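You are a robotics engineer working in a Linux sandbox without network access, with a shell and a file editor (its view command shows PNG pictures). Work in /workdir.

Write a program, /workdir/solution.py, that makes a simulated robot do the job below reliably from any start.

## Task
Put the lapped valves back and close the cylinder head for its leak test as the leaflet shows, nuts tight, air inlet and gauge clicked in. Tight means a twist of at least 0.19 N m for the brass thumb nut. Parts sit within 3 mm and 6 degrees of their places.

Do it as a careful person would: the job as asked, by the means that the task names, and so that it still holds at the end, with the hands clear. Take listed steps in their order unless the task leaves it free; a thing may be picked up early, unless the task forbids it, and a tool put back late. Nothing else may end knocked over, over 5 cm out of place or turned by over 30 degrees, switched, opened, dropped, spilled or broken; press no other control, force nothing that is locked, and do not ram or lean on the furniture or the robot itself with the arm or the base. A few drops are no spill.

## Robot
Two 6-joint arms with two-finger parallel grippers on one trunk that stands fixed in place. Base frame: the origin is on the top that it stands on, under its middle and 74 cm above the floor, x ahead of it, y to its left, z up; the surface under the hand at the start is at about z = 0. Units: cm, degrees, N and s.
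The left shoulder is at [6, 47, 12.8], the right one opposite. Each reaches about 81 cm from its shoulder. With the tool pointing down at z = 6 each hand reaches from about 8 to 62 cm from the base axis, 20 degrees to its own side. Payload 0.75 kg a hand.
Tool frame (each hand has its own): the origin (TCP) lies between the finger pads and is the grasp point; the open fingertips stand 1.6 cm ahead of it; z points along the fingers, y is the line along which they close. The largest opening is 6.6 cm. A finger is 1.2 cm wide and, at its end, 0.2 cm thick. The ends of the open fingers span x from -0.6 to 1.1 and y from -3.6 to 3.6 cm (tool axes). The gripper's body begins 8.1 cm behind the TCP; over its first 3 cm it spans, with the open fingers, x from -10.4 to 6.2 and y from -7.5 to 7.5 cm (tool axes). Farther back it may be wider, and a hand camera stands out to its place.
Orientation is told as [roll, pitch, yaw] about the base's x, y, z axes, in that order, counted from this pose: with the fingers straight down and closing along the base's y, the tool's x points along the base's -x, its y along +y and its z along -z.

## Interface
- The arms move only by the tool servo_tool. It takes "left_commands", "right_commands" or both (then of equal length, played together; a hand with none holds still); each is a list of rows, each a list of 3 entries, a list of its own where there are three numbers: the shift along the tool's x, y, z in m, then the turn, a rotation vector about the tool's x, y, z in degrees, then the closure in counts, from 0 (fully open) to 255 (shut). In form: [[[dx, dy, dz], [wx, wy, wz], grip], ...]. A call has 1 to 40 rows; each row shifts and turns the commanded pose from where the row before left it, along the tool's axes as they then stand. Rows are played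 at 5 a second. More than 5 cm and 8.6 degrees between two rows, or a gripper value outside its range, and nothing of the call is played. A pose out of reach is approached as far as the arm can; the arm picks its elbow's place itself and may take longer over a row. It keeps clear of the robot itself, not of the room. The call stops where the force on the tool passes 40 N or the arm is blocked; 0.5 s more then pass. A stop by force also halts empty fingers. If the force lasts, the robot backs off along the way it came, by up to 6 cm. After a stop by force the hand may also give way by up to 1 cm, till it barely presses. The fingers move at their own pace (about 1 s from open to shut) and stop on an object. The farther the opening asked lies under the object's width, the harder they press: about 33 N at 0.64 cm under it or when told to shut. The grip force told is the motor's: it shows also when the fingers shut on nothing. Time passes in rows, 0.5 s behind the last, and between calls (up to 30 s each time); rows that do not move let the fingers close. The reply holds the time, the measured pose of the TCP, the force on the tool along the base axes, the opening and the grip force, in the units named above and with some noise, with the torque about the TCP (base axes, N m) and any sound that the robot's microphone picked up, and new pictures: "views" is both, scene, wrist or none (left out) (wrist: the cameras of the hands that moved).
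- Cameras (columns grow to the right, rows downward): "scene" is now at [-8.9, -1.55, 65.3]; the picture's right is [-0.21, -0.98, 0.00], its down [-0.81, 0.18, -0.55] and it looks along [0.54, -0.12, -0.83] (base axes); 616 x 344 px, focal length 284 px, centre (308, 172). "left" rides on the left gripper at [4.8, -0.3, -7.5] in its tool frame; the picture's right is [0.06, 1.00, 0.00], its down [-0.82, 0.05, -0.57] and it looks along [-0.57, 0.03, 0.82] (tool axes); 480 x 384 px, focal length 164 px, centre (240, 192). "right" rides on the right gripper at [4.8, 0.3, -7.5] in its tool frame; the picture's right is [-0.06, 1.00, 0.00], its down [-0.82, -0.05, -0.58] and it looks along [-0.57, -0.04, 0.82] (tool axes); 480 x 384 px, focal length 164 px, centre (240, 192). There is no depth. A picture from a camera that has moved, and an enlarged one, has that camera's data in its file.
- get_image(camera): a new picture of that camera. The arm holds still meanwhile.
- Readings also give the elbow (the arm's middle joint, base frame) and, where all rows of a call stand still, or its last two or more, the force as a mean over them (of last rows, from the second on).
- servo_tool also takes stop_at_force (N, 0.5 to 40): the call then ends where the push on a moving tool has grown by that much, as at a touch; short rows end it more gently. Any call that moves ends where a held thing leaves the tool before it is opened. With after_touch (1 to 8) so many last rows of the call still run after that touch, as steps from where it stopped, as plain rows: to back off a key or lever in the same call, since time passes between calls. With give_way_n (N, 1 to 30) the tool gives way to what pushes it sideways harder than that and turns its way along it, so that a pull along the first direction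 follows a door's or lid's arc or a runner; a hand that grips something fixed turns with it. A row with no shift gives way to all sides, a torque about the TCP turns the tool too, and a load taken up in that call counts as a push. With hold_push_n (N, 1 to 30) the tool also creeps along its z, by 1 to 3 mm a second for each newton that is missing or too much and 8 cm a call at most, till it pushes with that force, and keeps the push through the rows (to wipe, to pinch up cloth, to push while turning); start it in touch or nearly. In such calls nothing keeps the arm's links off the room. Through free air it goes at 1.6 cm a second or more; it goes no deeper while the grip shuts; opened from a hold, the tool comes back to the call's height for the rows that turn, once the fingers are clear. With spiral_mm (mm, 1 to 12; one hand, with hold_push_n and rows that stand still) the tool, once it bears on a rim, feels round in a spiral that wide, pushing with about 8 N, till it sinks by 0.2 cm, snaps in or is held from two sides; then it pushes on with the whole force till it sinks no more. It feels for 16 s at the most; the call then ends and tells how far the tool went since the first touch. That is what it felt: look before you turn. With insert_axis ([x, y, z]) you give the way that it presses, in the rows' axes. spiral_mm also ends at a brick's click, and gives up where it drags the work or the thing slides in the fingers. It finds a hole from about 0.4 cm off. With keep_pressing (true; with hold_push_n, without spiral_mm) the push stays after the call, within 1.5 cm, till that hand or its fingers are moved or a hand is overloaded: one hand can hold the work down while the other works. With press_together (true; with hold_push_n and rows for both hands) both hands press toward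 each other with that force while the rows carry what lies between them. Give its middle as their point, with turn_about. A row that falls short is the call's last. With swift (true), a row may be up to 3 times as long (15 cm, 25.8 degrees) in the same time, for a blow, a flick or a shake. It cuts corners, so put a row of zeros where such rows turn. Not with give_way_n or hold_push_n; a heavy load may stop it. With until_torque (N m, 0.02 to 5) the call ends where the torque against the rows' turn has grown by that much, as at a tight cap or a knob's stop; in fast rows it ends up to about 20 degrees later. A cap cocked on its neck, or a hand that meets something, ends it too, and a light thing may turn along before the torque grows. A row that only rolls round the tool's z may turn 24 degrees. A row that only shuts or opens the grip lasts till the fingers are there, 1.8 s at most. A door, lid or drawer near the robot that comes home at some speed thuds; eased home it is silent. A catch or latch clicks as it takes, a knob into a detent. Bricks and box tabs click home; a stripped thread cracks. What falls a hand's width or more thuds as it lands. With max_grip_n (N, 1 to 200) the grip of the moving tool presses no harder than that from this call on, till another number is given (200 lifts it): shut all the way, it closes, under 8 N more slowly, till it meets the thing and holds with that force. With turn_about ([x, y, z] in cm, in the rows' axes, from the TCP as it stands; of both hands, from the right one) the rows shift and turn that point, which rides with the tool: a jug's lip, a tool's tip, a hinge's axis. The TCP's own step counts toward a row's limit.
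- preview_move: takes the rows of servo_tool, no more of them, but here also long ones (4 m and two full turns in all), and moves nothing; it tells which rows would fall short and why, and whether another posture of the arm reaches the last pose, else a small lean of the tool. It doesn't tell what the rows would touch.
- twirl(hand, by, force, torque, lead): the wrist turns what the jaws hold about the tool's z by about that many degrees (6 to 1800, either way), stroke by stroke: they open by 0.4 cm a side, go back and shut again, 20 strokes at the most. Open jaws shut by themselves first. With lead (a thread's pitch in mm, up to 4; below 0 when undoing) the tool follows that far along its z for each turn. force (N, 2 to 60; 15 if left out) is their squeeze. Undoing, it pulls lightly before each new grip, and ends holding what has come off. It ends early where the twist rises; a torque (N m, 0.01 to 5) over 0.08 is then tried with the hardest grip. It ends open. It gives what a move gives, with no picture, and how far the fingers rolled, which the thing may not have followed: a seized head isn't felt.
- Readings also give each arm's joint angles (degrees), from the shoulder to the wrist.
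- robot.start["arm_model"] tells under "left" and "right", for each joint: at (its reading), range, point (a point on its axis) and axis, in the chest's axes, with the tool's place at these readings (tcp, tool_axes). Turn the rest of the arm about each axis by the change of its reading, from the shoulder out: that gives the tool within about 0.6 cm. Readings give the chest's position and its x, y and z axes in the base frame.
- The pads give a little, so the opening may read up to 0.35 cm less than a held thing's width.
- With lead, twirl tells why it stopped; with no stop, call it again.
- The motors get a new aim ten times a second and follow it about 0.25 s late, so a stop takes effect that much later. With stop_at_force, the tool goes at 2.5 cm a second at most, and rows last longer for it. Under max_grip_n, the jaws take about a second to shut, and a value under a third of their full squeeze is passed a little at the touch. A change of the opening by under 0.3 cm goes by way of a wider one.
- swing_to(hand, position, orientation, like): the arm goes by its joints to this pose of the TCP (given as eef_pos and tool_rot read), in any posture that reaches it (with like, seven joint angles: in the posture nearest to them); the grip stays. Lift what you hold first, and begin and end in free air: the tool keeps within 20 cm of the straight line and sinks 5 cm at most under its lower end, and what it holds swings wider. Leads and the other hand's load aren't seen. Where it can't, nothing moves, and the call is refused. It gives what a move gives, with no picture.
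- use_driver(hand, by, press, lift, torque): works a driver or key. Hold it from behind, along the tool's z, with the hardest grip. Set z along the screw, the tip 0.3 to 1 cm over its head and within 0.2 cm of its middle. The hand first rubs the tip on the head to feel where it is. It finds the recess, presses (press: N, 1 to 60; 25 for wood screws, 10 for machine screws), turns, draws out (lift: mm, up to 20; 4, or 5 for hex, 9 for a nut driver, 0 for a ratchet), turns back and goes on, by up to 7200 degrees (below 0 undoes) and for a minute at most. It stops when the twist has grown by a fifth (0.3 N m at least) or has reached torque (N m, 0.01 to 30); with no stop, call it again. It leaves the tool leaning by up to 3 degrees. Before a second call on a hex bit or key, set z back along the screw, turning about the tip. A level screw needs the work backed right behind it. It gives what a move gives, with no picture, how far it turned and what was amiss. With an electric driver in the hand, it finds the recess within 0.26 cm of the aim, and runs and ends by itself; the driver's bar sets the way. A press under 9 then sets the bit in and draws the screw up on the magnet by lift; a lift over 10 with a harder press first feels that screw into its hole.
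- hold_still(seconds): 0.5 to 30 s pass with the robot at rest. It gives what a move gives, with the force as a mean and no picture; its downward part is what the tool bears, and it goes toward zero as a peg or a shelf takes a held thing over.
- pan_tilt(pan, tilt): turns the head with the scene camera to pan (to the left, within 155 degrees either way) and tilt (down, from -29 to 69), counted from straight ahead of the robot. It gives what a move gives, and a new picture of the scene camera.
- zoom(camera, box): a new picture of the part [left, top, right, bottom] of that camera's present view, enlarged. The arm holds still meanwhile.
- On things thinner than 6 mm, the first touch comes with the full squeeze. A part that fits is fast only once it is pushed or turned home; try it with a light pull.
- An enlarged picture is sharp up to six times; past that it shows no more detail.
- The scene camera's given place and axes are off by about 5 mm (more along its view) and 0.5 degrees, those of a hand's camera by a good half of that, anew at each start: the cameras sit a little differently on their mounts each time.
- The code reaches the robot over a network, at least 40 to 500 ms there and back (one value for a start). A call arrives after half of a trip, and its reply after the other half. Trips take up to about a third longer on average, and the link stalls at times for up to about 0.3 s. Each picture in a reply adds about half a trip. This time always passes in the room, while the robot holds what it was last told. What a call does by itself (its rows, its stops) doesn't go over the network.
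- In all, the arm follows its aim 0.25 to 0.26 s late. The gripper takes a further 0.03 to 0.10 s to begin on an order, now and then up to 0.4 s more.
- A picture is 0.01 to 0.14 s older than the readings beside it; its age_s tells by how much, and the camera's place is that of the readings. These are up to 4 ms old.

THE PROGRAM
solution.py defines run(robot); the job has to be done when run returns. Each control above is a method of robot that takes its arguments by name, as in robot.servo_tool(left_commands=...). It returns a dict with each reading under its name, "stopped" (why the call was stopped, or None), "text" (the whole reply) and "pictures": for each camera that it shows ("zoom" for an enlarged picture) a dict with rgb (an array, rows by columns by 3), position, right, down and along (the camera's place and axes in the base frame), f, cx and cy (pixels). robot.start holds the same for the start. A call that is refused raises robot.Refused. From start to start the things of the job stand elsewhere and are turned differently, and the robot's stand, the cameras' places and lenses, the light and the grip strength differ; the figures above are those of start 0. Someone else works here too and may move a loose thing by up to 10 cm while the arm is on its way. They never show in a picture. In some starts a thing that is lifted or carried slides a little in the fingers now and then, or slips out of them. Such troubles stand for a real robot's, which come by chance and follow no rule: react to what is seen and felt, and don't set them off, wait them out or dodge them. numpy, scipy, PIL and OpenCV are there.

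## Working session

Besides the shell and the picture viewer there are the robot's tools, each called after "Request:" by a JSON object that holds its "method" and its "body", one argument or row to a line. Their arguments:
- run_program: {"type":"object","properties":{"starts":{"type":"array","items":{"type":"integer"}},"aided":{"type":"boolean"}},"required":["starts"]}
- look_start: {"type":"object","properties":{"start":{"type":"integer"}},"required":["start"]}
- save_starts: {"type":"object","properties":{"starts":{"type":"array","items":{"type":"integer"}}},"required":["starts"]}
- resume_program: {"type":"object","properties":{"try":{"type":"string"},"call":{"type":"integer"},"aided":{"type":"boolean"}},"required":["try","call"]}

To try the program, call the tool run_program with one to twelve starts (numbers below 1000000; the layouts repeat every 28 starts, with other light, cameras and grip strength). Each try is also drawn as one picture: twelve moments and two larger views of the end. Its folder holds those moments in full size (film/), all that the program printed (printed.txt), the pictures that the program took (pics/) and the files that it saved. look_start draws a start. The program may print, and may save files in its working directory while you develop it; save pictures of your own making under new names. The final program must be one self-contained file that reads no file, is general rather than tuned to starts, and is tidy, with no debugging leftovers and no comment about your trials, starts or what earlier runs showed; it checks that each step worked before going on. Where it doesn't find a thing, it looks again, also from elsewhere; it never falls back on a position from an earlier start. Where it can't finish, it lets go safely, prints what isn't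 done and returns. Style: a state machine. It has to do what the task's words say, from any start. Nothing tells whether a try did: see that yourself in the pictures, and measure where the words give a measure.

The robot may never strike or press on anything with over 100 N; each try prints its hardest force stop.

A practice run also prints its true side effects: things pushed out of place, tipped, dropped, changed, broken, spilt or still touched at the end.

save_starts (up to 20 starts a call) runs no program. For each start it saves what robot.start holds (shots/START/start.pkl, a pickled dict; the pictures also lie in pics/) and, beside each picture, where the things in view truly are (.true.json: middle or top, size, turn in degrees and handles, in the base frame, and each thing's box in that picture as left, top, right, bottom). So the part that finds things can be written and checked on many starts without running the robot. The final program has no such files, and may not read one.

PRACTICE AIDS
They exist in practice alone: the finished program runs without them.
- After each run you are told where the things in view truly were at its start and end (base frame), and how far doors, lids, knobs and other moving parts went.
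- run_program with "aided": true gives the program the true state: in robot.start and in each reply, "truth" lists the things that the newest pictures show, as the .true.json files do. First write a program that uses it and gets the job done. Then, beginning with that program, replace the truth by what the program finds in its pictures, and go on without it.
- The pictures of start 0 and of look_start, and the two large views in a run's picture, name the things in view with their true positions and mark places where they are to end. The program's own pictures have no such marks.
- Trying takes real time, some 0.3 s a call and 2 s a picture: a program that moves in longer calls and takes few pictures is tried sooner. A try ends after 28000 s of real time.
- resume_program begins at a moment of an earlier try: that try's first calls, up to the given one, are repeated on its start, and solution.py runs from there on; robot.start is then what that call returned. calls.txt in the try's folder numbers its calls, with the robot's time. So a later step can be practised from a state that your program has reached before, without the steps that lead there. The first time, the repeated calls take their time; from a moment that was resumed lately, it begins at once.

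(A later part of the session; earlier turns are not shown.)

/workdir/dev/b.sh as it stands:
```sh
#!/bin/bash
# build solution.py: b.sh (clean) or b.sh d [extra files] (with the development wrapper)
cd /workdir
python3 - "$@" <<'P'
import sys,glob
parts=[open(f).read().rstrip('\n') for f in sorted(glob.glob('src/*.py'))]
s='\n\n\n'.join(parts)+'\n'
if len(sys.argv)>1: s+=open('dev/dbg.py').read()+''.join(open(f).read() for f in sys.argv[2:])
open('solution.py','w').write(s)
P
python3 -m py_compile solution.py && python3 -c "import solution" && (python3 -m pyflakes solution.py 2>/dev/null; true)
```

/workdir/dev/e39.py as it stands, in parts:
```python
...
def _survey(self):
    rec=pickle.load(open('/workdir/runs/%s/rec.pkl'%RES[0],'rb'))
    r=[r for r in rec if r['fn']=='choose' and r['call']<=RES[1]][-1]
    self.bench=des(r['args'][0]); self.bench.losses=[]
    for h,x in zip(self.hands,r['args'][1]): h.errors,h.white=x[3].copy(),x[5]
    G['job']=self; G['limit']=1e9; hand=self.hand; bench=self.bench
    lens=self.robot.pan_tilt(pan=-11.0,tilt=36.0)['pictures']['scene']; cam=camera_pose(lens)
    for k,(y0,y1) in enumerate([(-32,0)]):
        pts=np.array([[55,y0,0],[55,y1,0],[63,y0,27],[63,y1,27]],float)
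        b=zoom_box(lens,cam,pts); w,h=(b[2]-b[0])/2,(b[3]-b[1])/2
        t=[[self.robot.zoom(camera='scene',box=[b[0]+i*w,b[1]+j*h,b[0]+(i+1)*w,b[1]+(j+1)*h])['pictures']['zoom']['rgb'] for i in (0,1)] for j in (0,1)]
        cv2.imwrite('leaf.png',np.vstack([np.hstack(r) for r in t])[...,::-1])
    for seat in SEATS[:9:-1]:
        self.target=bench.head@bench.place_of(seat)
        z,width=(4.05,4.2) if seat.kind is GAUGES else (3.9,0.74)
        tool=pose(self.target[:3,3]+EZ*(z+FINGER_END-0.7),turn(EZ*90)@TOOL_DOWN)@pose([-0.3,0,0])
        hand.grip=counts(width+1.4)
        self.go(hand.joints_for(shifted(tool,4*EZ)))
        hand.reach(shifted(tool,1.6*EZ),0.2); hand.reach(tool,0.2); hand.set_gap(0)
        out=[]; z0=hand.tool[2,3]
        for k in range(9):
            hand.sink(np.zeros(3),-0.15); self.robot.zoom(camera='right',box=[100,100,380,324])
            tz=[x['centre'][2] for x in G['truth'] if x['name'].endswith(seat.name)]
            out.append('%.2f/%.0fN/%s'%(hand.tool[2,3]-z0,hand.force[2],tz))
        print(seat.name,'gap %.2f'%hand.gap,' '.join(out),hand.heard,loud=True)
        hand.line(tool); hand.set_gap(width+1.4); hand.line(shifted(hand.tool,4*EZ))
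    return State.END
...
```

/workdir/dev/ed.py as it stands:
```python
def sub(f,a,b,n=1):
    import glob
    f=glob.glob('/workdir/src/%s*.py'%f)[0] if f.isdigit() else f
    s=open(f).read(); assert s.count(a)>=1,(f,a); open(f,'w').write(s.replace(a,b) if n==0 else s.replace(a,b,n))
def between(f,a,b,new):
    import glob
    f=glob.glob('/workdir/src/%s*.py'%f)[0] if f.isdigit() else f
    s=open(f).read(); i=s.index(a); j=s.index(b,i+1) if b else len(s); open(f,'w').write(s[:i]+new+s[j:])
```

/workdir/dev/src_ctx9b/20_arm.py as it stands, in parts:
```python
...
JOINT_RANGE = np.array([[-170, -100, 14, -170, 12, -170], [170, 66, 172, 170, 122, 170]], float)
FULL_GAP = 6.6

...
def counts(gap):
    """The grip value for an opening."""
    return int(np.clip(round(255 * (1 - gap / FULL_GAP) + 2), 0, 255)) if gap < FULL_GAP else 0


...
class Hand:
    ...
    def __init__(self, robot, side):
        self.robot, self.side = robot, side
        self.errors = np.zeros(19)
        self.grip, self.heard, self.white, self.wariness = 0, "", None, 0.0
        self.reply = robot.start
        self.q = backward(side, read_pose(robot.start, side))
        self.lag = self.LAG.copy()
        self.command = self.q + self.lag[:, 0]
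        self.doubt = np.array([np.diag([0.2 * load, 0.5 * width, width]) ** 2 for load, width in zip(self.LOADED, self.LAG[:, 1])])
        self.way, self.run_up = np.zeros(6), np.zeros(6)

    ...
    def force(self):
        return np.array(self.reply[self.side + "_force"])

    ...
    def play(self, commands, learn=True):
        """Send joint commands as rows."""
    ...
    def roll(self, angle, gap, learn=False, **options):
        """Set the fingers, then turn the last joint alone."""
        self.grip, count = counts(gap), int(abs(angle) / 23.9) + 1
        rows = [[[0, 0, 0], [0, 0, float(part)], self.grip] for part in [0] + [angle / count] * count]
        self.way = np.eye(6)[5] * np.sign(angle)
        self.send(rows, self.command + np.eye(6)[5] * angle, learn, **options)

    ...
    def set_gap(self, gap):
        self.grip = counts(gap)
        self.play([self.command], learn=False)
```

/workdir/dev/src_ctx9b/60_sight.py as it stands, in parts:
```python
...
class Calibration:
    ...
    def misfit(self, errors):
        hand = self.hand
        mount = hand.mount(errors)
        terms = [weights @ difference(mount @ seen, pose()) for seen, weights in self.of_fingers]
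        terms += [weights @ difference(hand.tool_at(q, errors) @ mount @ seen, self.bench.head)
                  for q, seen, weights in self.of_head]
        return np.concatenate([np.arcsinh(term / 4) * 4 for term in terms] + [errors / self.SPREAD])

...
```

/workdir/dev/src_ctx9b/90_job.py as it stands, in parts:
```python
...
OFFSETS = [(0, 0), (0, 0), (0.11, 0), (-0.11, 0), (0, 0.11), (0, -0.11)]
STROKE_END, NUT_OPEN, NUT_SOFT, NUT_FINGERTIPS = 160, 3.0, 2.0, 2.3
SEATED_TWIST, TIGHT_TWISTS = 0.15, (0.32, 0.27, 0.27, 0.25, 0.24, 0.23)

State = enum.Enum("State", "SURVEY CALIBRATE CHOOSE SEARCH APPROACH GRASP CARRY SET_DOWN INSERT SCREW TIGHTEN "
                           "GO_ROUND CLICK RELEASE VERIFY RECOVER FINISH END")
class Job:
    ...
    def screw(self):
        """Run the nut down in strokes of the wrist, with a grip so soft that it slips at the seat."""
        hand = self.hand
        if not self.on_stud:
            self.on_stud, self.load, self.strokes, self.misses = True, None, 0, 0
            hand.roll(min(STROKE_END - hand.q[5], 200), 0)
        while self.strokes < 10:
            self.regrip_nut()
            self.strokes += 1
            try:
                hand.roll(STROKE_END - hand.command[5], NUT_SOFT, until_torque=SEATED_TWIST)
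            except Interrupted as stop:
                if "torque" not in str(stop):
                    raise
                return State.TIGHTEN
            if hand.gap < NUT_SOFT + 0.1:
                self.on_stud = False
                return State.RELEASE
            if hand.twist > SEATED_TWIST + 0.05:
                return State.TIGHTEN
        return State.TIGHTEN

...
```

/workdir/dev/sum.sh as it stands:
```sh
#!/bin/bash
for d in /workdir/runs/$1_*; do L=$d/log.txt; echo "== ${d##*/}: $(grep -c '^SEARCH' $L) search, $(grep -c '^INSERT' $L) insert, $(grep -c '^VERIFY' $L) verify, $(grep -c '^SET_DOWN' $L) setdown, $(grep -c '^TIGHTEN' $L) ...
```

```bash
cd /workdir/dev; python3 - <<'E'
from ed import *
sub('90','''STROKE_END, NUT_OPEN, NUT_SOFT, NUT_FINGERTIPS = 160, 3.0, 2.0, 2.3
''','''STROKE_END, NUT_FINGERTIPS, SOFT_SQUEEZE = 160, 2.3, 16.0
NUT_OPEN, NUT_HELD, NUT_GONE = 3.0, 2.3, 2.1
''')
sub('90','''                hand.roll(STROKE_END - hand.command[5], NUT_SOFT, until_torque=SEATED_TWIST)
''','''                hand.roll(STROKE_END - hand.command[5], soft, until_torque=SEATED_TWIST)
''')
sub('90','''        hand = self.hand
        if not self.on_stud:
''','''        hand = self.hand
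        soft = min(hand.gap_for(NUT_HELD, SOFT_SQUEEZE), NUT_GONE - 0.1)
        if not self.on_stud:
''')
sub('90','hand.gap < NUT_SOFT + 0.1','hand.gap < NUT_GONE',0)
sub('90','''            if hand.twist > SEATED_TWIST + 0.05:
                return State.TIGHTEN
        return''','''            if hand.twist > SEATED_TWIST:
                return State.TIGHTEN
        return''')
sub('90','''        hand.set_gap(0)
        for seat in self.todo:''','''        hand.shut()
        for seat in self.todo:''')
sub('20','''        self.grip = counts(gap)
        self.play([self.command], learn=False)''','''        self.grip = counts(gap)
        self.play([self.command], learn=False)

    def shut(self):
        self.set_gap(0)
        self.strength = max(self.strength, self.reply[self.side + "_grip_force"])

    def gap_for(self, width, squeeze):
        """The opening to ask for so that the fingers press on something this wide with this force."""
        return width - FULL_SQUEEZE_DEPTH * min(squeeze / self.strength, 1)''')
sub('20','FULL_GAP = 6.6','FULL_GAP, FULL_SQUEEZE_DEPTH = 6.6, 0.64')
sub('20','''self.grip, self.heard, self.white, self.wariness = 0, "", None, 0.0''','''self.grip, self.heard, self.white, self.wariness, self.strength = 0, "", None, 0.0, 1.0''')
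E
cd ..; grep -h "roll 1[0-9][0-9] " runs/0{39,45}_*/log.txt | grep -o " [0-9]*N" | sort | uniq -c | tr '\n' ' '; grep -n "set_gap(0)" src/*.py; dev/b.sh d
```

```text
      4  21N       3  23N       1  24N       8  29N      12  30N       5  32N      28  33N       3  34N src/20_arm.py:258:        self.set_gap(0)
```

Request:
{"method": "run_program", "body": {
  "starts": [240,241,242,243,244,245,262,267],
  "aided": true
}}

```text
start 240: the program ran to its end; ended at 1015 s after 596 calls; force stops 0; side effects: none; picture: runs/046_start240/film.png
truly, at the start (base frame, cm): large lapped valve middle [13.0, -4.9, 0.7], turned -141.0 degrees; small lapped valve middle [29.3, 6.5, 0.6], turned -35.0 degrees; hollow dowel middle [20.1, 5.4, 1.0], turned -69.0 degrees; hollow dowel middle [15.1, -16.9, 1.0], turned -117.0 degrees; red rubber seal middle [41.5, -3.3, 1.4], turned -64.0 degrees; blue test plate middle [43.4, -44.4, 1.4], turned -171.0 degrees; brass thumb nut middle [10.8, -26.4, 1.6], turned -5.0 degrees; brass thumb nut middle [16.3, -25.9, 1.6], turned -145.0 degrees; brass thumb nut middle [43.9, -29.7, 1.6], turned -122.0 degrees; brass thumb nut middle [38.0, -34.6, 1.6], turned 105.0 degrees; yellow air inlet middle [14.7, -30.6, 2.2], turned -97.0 degrees; pressure gauge middle [48.9, -21.2, 2.5], turned -84.0 degrees; long reflector middle [36.5, 29.4, 1.0], turned -90.0 degrees; black lamp surround middle [46.5, 36.0, 0.7], turned -90.0 degrees; nut board middle [27.3, -44.6, 0.9], turned -90.0 degrees; orange indicator bulb middle [30.5, 17.0, 2.9], turned -90.0 degrees
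truly, at the end (base frame, cm): small lapped valve middle [27.1, -24.9, 6.0], turned -106.0 degrees; hollow dowel middle [31.6, -21.9, 10.5], turned -28.0 degrees; red rubber seal middle [28.6, -24.0, 10.3], turned -90.0 degrees; blue test plate middle [28.5, -24.0, 11.9], turned -90.0 degrees; brass thumb nut middle [25.6, -28.1, 13.3], turned -74.0 degrees; brass thumb nut middle [25.6, -21.7, 13.3], turned 10.0 degrees; brass thumb nut middle [31.6, -21.9, 13.3], turned -129.0 degrees; brass thumb nut middle [31.6, -27.8, 13.3], turned 97.0 degrees; yellow air inlet middle [28.4, -26.9, 14.4], turned -127.0 degrees; pressure gauge middle [28.4, -23.5, 14.7], turned -53.0 degrees; new blue roller middle [23.3, -63.0, 1.6], turned 180.0 degrees; new blue roller middle [23.3, -58.6, 1.6], turned 180.0 degrees; new blue roller middle [23.3, -67.4, 1.6], turned 180.0 degrees; white roller middle [32.3, -63.0, 1.6], turned 180.0 degrees; white roller middle [32.3, -58.6, 1.6], turned 180.0 degrees; white roller middle [32.3, -67.4, 1.6], turned 180.0 degrees
All parts are fitted.

start 241: the program ran to its end; ended at 967 s after 541 calls; force stops 0; side effects: none; picture: runs/046_start241/film.png
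truly, at the start (base frame, cm): large lapped valve middle [49.4, 10.1, 0.7], turned 39.0 degrees; small lapped valve middle [11.7, -3.3, 0.6], turned 84.0 degrees; hollow dowel middle [31.2, 4.6, 1.0], turned 177.0 degrees; hollow dowel middle [20.9, -30.2, 1.0], turned 1.0 degrees; red rubber seal middle [37.9, 1.7, 1.4], turned -90.0 degrees; blue test plate middle [43.2, -25.5, 1.4], turned -170.0 degrees; brass thumb nut middle [43.8, -36.3, 1.6], turned -26.0 degrees; brass thumb nut middle [10.6, -16.3, 1.6], turned -18.0 degrees; brass thumb nut middle [17.5, -27.0, 1.6], turned -7.0 degrees; brass thumb nut middle [11.7, -23.4, 1.6], turned 47.0 degrees; yellow air inlet middle [41.5, -47.8, 2.2], turned 174.0 degrees; pressure gauge middle [38.2, -9.1, 2.5], turned 109.0 degrees; nut board middle [27.3, -39.6, 0.9], turned -90.0 degrees; white roller middle [32.3, -53.6, 1.6], turned -180.0 degrees; long reflector middle [36.5, 34.4, 1.0], turned -90.0 degrees; new blue roller middle [23.3, -53.6, 1.6], turned -180.0 degrees
truly, at the end (base frame, cm): large lapped valve middle [29.6, -19.9, 6.0], turned 169.0 degrees; hollow dowel middle [31.6, -16.9, 10.5], turned 31.0 degrees; red rubber seal middle [28.5, -19.0, 10.3], turned -90.0 degrees; blue test plate middle [28.6, -19.1, 11.9], turned -90.0 degrees; brass thumb nut middle [25.6, -16.7, 13.3], turned -81.0 degrees; brass thumb nut middle [31.6, -16.9, 13.3], turned -85.0 degrees; brass thumb nut middle [31.6, -22.8, 13.3], turned -14.0 degrees; brass thumb nut middle [25.6, -23.1, 13.3], turned -5.0 degrees; yellow air inlet middle [28.6, -22.0, 14.4], turned -173.0 degrees; pressure gauge middle [28.6, -18.6, 14.7], turned 34.0 degrees; new blue roller middle [23.3, -62.4, 1.6], turned -180.0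 degrees; new blue roller middle [23.3, -58.0, 1.6], turned -180.0 degrees; new blue roller middle [23.3, -53.6, 1.6], turned -180.0 degrees; white roller middle [32.3, -62.4, 1.6], turned -180.0 degrees; white roller middle [32.3, -58.0, 1.6], turned -180.0 degrees; white roller middle [32.3, -53.6, 1.6], turned -180.0 degrees
All parts are fitted.

start 242: the program ran to its end; ended at 1058 s after 621 calls; force stops 0; side effects: none; picture: runs/046_start242/film.png
truly, at the start (base frame, cm): large lapped valve middle [15.7, 15.0, 0.7], turned 19.0 degrees; small lapped valve middle [40.3, -4.5, 0.6], turned -129.0 degrees; hollow dowel middle [47.1, 7.4, 1.0], turned -139.0 degrees; hollow dowel middle [46.0, -3.8, 1.0], turned -109.0 degrees; red rubber seal middle [38.8, 11.2, 1.4], turned -79.0 degrees; blue test plate middle [41.5, -22.1, 1.4], turned -107.0 degrees; brass thumb nut middle [9.5, -23.6, 1.6], turned -14.0 degrees; brass thumb nut middle [37.0, -11.9, 1.6], turned 111.0 degrees; brass thumb nut middle [15.2, -3.9, 1.6], turned -46.0 degrees; brass thumb nut middle [17.0, -8.7, 1.6], turned 83.0 degrees; yellow air inlet middle [11.4, -8.3, 2.2], turned -81.0 degrees; pressure gauge middle [39.6, -37.9, 2.5], turned 76.0 degrees; valve block middle [24.9, 6.5, 1.6], turned -90.0 degrees; nut board middle [27.3, -34.6, 0.9], turned -90.0 degrees; seal rest middle [38.8, 10.1, 0.6], turned -79.0 degrees; clear stop bulb middle [25.0, 22.0, 3.1], turned -90.0 degrees
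truly, at the end (base frame, cm): large lapped valve middle [29.7, -14.9, 6.0], turned -139.0 degrees; small lapped valve middle [27.1, -14.9, 6.0], turned 148.0 degrees; hollow dowel middle [31.6, -11.9, 10.5], turned 0.0 degrees; hollow dowel middle [25.6, -18.1, 10.5], turned 122.0 degrees; red rubber seal middle [28.6, -14.0, 10.3], turned -90.0 degrees; blue test plate middle [28.6, -14.0, 11.9], turned -90.0 degrees; brass thumb nut middle [25.6, -18.1, 13.3], turned -82.0 degrees; brass thumb nut middle [31.6, -17.8, 13.3], turned -47.0 degrees; brass thumb nut middle [31.6, -11.9, 13.3], turned -127.0 degrees; brass thumb nut middle [25.6, -11.7, 13.3], turned 118.0 degrees; yellow air inlet middle [28.6, -16.9, 14.4], turned -127.0 degrees; pressure gauge middle [28.6, -13.5, 14.7], turned 31.0 degrees; new blue roller middle [23.3, -57.4, 1.6], turned 180.0 degrees; new blue roller middle [23.3, -53.0, 1.6], turned 180.0 degrees; white roller middle [32.3, -57.4, 1.6], turned 180.0 degrees; spacer ring middle [26.5, -68.0, 0.6], turned -90.0 degrees
All parts are fitted.

start 243: the program ran to its end; ended at 1173 s after 757 calls; force stops 0; side effects: none; picture: runs/046_start243/film.png
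truly, at the start (base frame, cm): large lapped valve middle [5.8, -17.3, 0.7], turned 91.0 degrees; small lapped valve middle [13.8, 8.5, 0.7], turned 171.0 degrees; hollow dowel middle [29.3, 0.1, 1.0], turned 157.0 degrees; red rubber seal middle [38.4, 10.6, 1.4], turned -86.0 degrees; blue test plate middle [43.5, -15.6, 1.4], turned -63.0 degrees; brass thumb nut middle [22.7, -0.5, 1.6], turned -11.0 degrees; brass thumb nut middle [27.1, -43.7, 1.6], turned -165.0 degrees; brass thumb nut middle [15.1, -35.9, 1.6], turned 162.0 degrees; brass thumb nut middle [11.7, -11.1, 1.6], turned 77.0 degrees; yellow air inlet middle [40.8, -0.9, 2.2], turned -8.0 degrees; pressure gauge middle [49.8, -39.6, 2.5], turned 174.0 degrees; black lamp surround middle [46.5, 46.0, 0.7], turned -90.0 degrees; long reflector middle [36.5, 39.4, 1.0], turned -90.0 degrees; nut board middle [27.3, -34.6, 0.9], turned -90.0 degrees; tail lamp leaflet middle [63.6, 46.0, 13.3], turned -90.0 degrees; push rivet middle [36.2, 27.0, 1.7], turned -90.0 degrees
truly, at the end (base frame, cm): red rubber seal middle [28.5, -14.0, 10.3], turned -90.0 degrees; blue test plate middle [28.6, -14.0, 11.9], turned -90.0 degrees; brass thumb nut middle [31.6, -17.8, 13.3], turned -35.0 degrees; brass thumb nut middle [31.6, -11.9, 13.3], turned -171.0 degrees; brass thumb nut middle [25.6, -11.7, 13.3], turned 121.0 degrees; brass thumb nut middle [25.6, -18.1, 13.3], turned 26.0 degrees; yellow air inlet middle [28.6, -16.9, 14.4], turned -36.0 degrees; pressure gauge middle [28.6, -13.5, 14.7], turned 95.0 degrees; new blue roller middle [23.3, -57.4, 1.6], turned 180.0 degrees; new blue roller middle [23.3, -53.0, 1.6], turned 180.0 degrees; white roller middle [32.3, -57.4, 1.6], turned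 180.0 degrees; spacer ring middle [26.5, -68.0, 0.6], turned -90.0 degrees; white roller middle [32.3, -53.0, 1.6], turned 180.0 degrees; new blue roller middle [23.3, -48.6, 1.6], turned 180.0 degrees; pulley nut middle [33.0, -68.0, 0.7], turned -90.0 degrees; roller board middle [32.3, -53.0, 0.5], turned -90.0 degrees
All parts are fitted.

start 244: the program ran to its end; ended at 1266 s after 865 calls; force stops 0; side effects: none; picture: runs/046_start244/film.png
truly, at the start (base frame, cm): large lapped valve middle [19.7, 9.4, 1.2], turned -130.0 degrees; small lapped valve middle [48.5, -1.9, 0.6], turned 6.0 degrees; hollow dowel middle [14.1, 3.4, 1.0], turned 94.0 degrees; red rubber seal middle [41.0, 10.0, 1.4], turned -71.0 degrees; blue test plate middle [47.1, -37.6, 1.4], turned 101.0 degrees; brass thumb nut middle [43.5, -17.8, 1.6], turned -3.0 degrees; brass thumb nut middle [37.2, -38.4, 1.6], turned -24.0 degrees; brass thumb nut middle [34.2, -24.5, 1.6], turned -103.0 degrees; brass thumb nut middle [11.7, -8.9, 1.6], turned -61.0 degrees; yellow air inlet middle [40.1, -9.4, 2.2], turned -22.0 degrees; pressure gauge middle [12.8, -26.8, 2.5], turned -164.0 degrees; valve block middle [24.8, 6.5, 1.6], turned -90.0 degrees; clear stop bulb middle [25.0, 22.0, 3.1], turned -90.0 degrees; orange indicator bulb middle [30.5, 22.0, 2.9], turned -90.0 degrees; seal rest middle [41.1, 8.9, 0.6], turned -71.0 degrees; push rivet middle [36.2, 22.0, 1.7], turned -90.0 degrees
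truly, at the end (base frame, cm): large lapped valve middle [29.7, -14.9, 6.0], turned -4.0 degrees; small lapped valve middle [27.1, -14.9, 6.0], turned -146.0 degrees; hollow dowel middle [25.6, -18.1, 10.5], turned 96.0 degrees; red rubber seal middle [28.6, -14.0, 10.3], turned -90.0 degrees; blue test plate middle [28.5, -13.9, 11.9], turned -90.0 degrees; brass thumb nut middle [25.6, -11.7, 13.3], turned -48.0 degrees; brass thumb nut middle [25.6, -18.1, 13.3], turned -19.0 degrees; brass thumb nut middle [31.6, -17.8, 13.3], turned 162.0 degrees; brass thumb nut middle [31.6, -11.9, 13.3], turned -133.0 degrees; yellow air inlet middle [28.4, -16.8, 14.4], turned -38.0 degrees; pressure gauge middle [28.5, -13.4, 14.7], turned 93.0 degrees; new blue roller middle [23.3, -57.4, 1.6], turned -180.0 degrees; new blue roller middle [23.3, -53.0, 1.6], turned -180.0 degrees; white roller middle [32.3, -57.4, 1.6], turned -180.0 degrees; spacer ring middle [26.5, -68.0, 0.6], turned -90.0 degrees; white roller middle [32.3, -53.0, 1.6], turned -180.0 degrees
All parts are fitted.

start 245: the program ran to its end; ended at 1241 s after 712 calls; force stops 0; side effects: none; picture: runs/046_start245/film.png
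truly, at the start (base frame, cm): large lapped valve middle [8.5, 7.1, 0.7], turned -109.0 degrees; small lapped valve middle [10.0, -8.2, 0.6], turned -173.0 degrees; hollow dowel middle [32.8, 0.9, 1.0], turned 143.0 degrees; hollow dowel middle [22.5, 11.8, 1.8], turned -153.0 degrees; red rubber seal middle [38.1, 11.4, 1.4], turned -92.0 degrees; blue test plate middle [46.1, -38.0, 1.4], turned -58.0 degrees; brass thumb nut middle [44.1, -15.6, 1.6], turned 52.0 degrees; brass thumb nut middle [14.4, -32.2, 1.6], turned 158.0 degrees; brass thumb nut middle [8.3, -20.0, 1.6], turned -88.0 degrees; brass thumb nut middle [19.8, -17.2, 1.6], turned -145.0 degrees; yellow air inlet middle [18.7, -31.9, 2.2], turned 66.0 degrees; pressure gauge middle [36.0, -36.8, 2.5], turned 89.0 degrees; valve block middle [25.7, 8.4, 1.6], turned -93.0 degrees; seal rest middle [37.8, 10.4, 0.6], turned -92.0 degrees; clear stop bulb middle [25.0, 22.0, 3.1], turned -90.0 degrees; orange indicator bulb middle [30.5, 22.0, 2.9], turned -90.0 degrees
truly, at the end (base frame, cm): hollow dowel middle [25.6, -18.1, 10.5], turned 68.0 degrees; hollow dowel middle [31.6, -11.9, 10.5], turned 30.0 degrees; red rubber seal middle [28.6, -13.9, 10.3], turned -90.0 degrees; blue test plate middle [28.7, -14.0, 11.9], turned -90.0 degrees; brass thumb nut middle [25.6, -11.7, 13.3], turned -124.0 degrees; brass thumb nut middle [31.6, -11.9, 13.3], turned 116.0 degrees; brass thumb nut middle [25.6, -18.1, 13.3], turned -158.0 degrees; brass thumb nut middle [31.6, -17.8, 13.3], turned 9.0 degrees; yellow air inlet middle [28.6, -16.9, 14.4], turned 81.0 degrees; pressure gauge middle [28.6, -13.5, 14.7], turned -136.0 degrees; new blue roller middle [23.3, -57.4, 1.6], turned -180.0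 degrees; new blue roller middle [23.3, -53.0, 1.6], turned -180.0 degrees; white roller middle [32.3, -57.4, 1.6], turned -180.0 degrees; spacer ring middle [26.5, -68.0, 0.6], turned -90.0 degrees; white roller middle [32.3, -53.0, 1.6], turned -180.0 degrees; new blue roller middle [23.3, -48.6, 1.6], turned -180.0 degrees
All parts are fitted.

start 262: the program ran to its end; ended at 1700 s after 979 calls; force stops 0; side effects: none; picture: runs/046_start262/film.png
truly, at the start (base frame, cm): large lapped valve middle [11.5, 0.3, 0.7], turned 89.0 degrees; small lapped valve middle [30.7, -25.4, 0.6], turned -68.0 degrees; hollow dowel middle [46.5, -8.1, 1.0], turned 127.0 degrees; hollow dowel middle [40.9, -21.9, 1.0], turned -126.0 degrees; red rubber seal middle [42.7, 9.6, 1.4], turned -64.0 degrees; blue test plate middle [44.7, -30.8, 1.4], turned 177.0 degrees; brass thumb nut middle [15.8, -9.9, 1.6], turned 48.0 degrees; brass thumb nut middle [37.5, -39.5, 1.6], turned 73.0 degrees; brass thumb nut middle [46.8, -13.8, 1.6], turned 126.0 degrees; brass thumb nut middle [9.7, -20.5, 1.6], turned 167.0 degrees; yellow air inlet middle [20.6, -36.9, 3.0], turned -137.0 degrees; pressure gauge middle [36.7, -13.2, 2.5], turned 55.0 degrees; long reflector middle [36.5, 39.4, 1.0], turned -90.0 degrees; nut board middle [26.9, -37.1, 0.9], turned -86.0 degrees; orange indicator bulb middle [30.5, 27.0, 2.9], turned -90.0 degrees; clear stop bulb middle [25.0, 27.0, 3.1], turned -90.0 degrees
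truly, at the end (base frame, cm): hollow dowel middle [31.6, -11.9, 10.5], turned 33.0 degrees; red rubber seal middle [28.5, -14.0, 10.3], turned -90.0 degrees; blue test plate middle [28.5, -14.1, 11.9], turned -90.0 degrees; brass thumb nut middle [31.6, -17.8, 13.3], turned -95.0 degrees; brass thumb nut middle [25.6, -18.1, 13.3], turned 80.0 degrees; brass thumb nut middle [25.6, -11.7, 13.3], turned 60.0 degrees; brass thumb nut middle [31.6, -11.9, 13.3], turned 83.0 degrees; yellow air inlet middle [28.5, -17.0, 14.4], turned -110.0 degrees; pressure gauge middle [27.5, -11.4, 13.9], turned 167.0 degrees; worn brown roller middle [41.3, -48.6, 1.6], turned -180.0 degrees; worn brown roller middle [41.3, -53.0, 1.6], turned -180.0 degrees; worn brown roller middle [41.3, -57.4, 1.6], turned -180.0 degrees; white roller middle [32.3, -48.6, 1.6], turned -180.0 degrees; white roller middle [32.3, -53.0, 1.6], turned -180.0 degrees; roller board middle [32.3, -53.0, 0.5], turned -90.0 degrees; white roller middle [32.3, -57.4, 1.6], turned -180.0 degrees
Not done: dev time limit at choose 1 left
Not done: gauge

start 267: the program ran to its end; ended at 963 s after 607 calls; force stops 0; side effects: none; picture: runs/046_start267/film.png
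truly, at the start (base frame, cm): large lapped valve middle [15.1, -4.1, 0.7], turned -66.0 degrees; small lapped valve middle [35.9, -12.0, 1.4], turned 68.0 degrees; hollow dowel middle [13.1, -14.6, 1.0], turned -55.0 degrees; hollow dowel middle [22.0, 12.2, 1.0], turned -135.0 degrees; red rubber seal middle [38.6, 5.0, 1.4], turned -106.0 degrees; blue test plate middle [46.0, -26.7, 1.4], turned 100.0 degrees; brass thumb nut middle [39.6, -43.9, 1.6], turned -132.0 degrees; brass thumb nut middle [41.7, -17.1, 1.6], turned 97.0 degrees; brass thumb nut middle [34.7, -49.6, 1.6], turned -44.0 degrees; brass thumb nut middle [49.0, -41.5, 1.6], turned -18.0 degrees; yellow air inlet middle [41.3, -7.0, 2.2], turned 165.0 degrees; pressure gauge middle [41.0, -34.8, 2.1], turned -42.0 degrees; long reflector middle [36.5, 34.4, 1.0], turned -90.0 degrees; nut board middle [27.3, -39.6, 0.9], turned -90.0 degrees; black lamp surround middle [46.5, 41.0, 0.7], turned -90.0 degrees; orange indicator bulb middle [30.5, 22.0, 2.9], turned -90.0 degrees
truly, at the end (base frame, cm): hollow dowel middle [31.6, -16.9, 10.5], turned -9.0 degrees; red rubber seal middle [28.6, -19.0, 10.3], turned -90.0 degrees; blue test plate middle [28.5, -19.0, 11.9], turned -90.0 degrees; brass thumb nut middle [25.6, -23.1, 13.3], turned -123.0 degrees; brass thumb nut middle [25.6, -16.7, 13.3], turned 72.0 degrees; brass thumb nut middle [31.6, -16.9, 13.3], turned 35.0 degrees; brass thumb nut middle [31.6, -22.8, 13.3], turned -103.0 degrees; yellow air inlet middle [28.4, -21.9, 14.4], turned 136.0 degrees; pressure gauge middle [28.4, -18.5, 14.7], turned -149.0 degrees; new blue roller middle [23.3, -62.4, 1.6], turned -180.0 degrees; new blue roller middle [23.3, -58.0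, 1.6], turned -180.0 degrees; new blue roller middle [23.3, -53.6, 1.6], turned -180.0 degrees; white roller middle [32.3, -62.4, 1.6], turned -180.0 degrees; white roller middle [32.3, -58.0, 1.6], turned -180.0 degrees; white roller middle [32.3, -53.6, 1.6], turned -180.0 degrees; roller board middle [32.3, -58.0, 0.5], turned -90.0 degrees
All parts are fitted.
```

```bash
cd /workdir; dev/sum.sh 046; grep -n "plan pressure" runs/046_start262/log.txt | head; L=$(grep -n "plan pressure" runs/046_start262/log.txt | head -1 | cut -d: -f1); tail -n +$L runs/046_start262/log.txt | cut -c1-200 | head -90
```

```text
== 046_start240: 5 search, 12 insert, 12 verify, 1 setdown, 12 tighten, FINISH t=1009 c=594 real=1071
   look2 False [0.00 0.00 0.00] 0.07  true[-0.96 9.70 -0.07] d20
== 046_start241: 2 search, 13 insert, 12 verify, 1 setdown, 12 tighten, FINISH t=960 c=539 real=942
== 046_start242: 3 search, 12 insert, 12 verify, 1 setdown, 12 tighten, FINISH t=1052 c=619 real=1110
== 046_start243: 2 search, 12 insert, 12 verify, 0 setdown, 15 tighten, FINISH t=1166 c=755 real=1286
carry: stopped in row 8 (right hand): the held thing left the tool; the commanded pose is now the measured one
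== 046_start244: 1 search, 12 insert, 12 verify, 1 setdown, 19 tighten, FINISH t=1259 c=863 real=1546
== 046_start245: 1 search, 12 insert, 12 verify, 1 setdown, 12 tighten, FINISH t=1230 c=710 real=1287
== 046_start262: 63 search, 13 insert, 14 verify, 0 setdown, 18 tighten, Not done: dev time limit at choose 1 left
screw: stopped in row 15 (right hand): the held thing left the tool; the commanded pose is now the measured on
insert: stopped in row 1 (right hand): the held thing left the tool; the commanded pose is now the measured on
== 046_start267: 2 search, 12 insert, 12 verify, 0 setdown, 13 tighten, FINISH t=956 c=605 real=956
   look2 False [0.00 0.00 0.00] 0.04  true[2.71 -2.53 -0.12] d36tail: invalid number of lines: ‘+’
```

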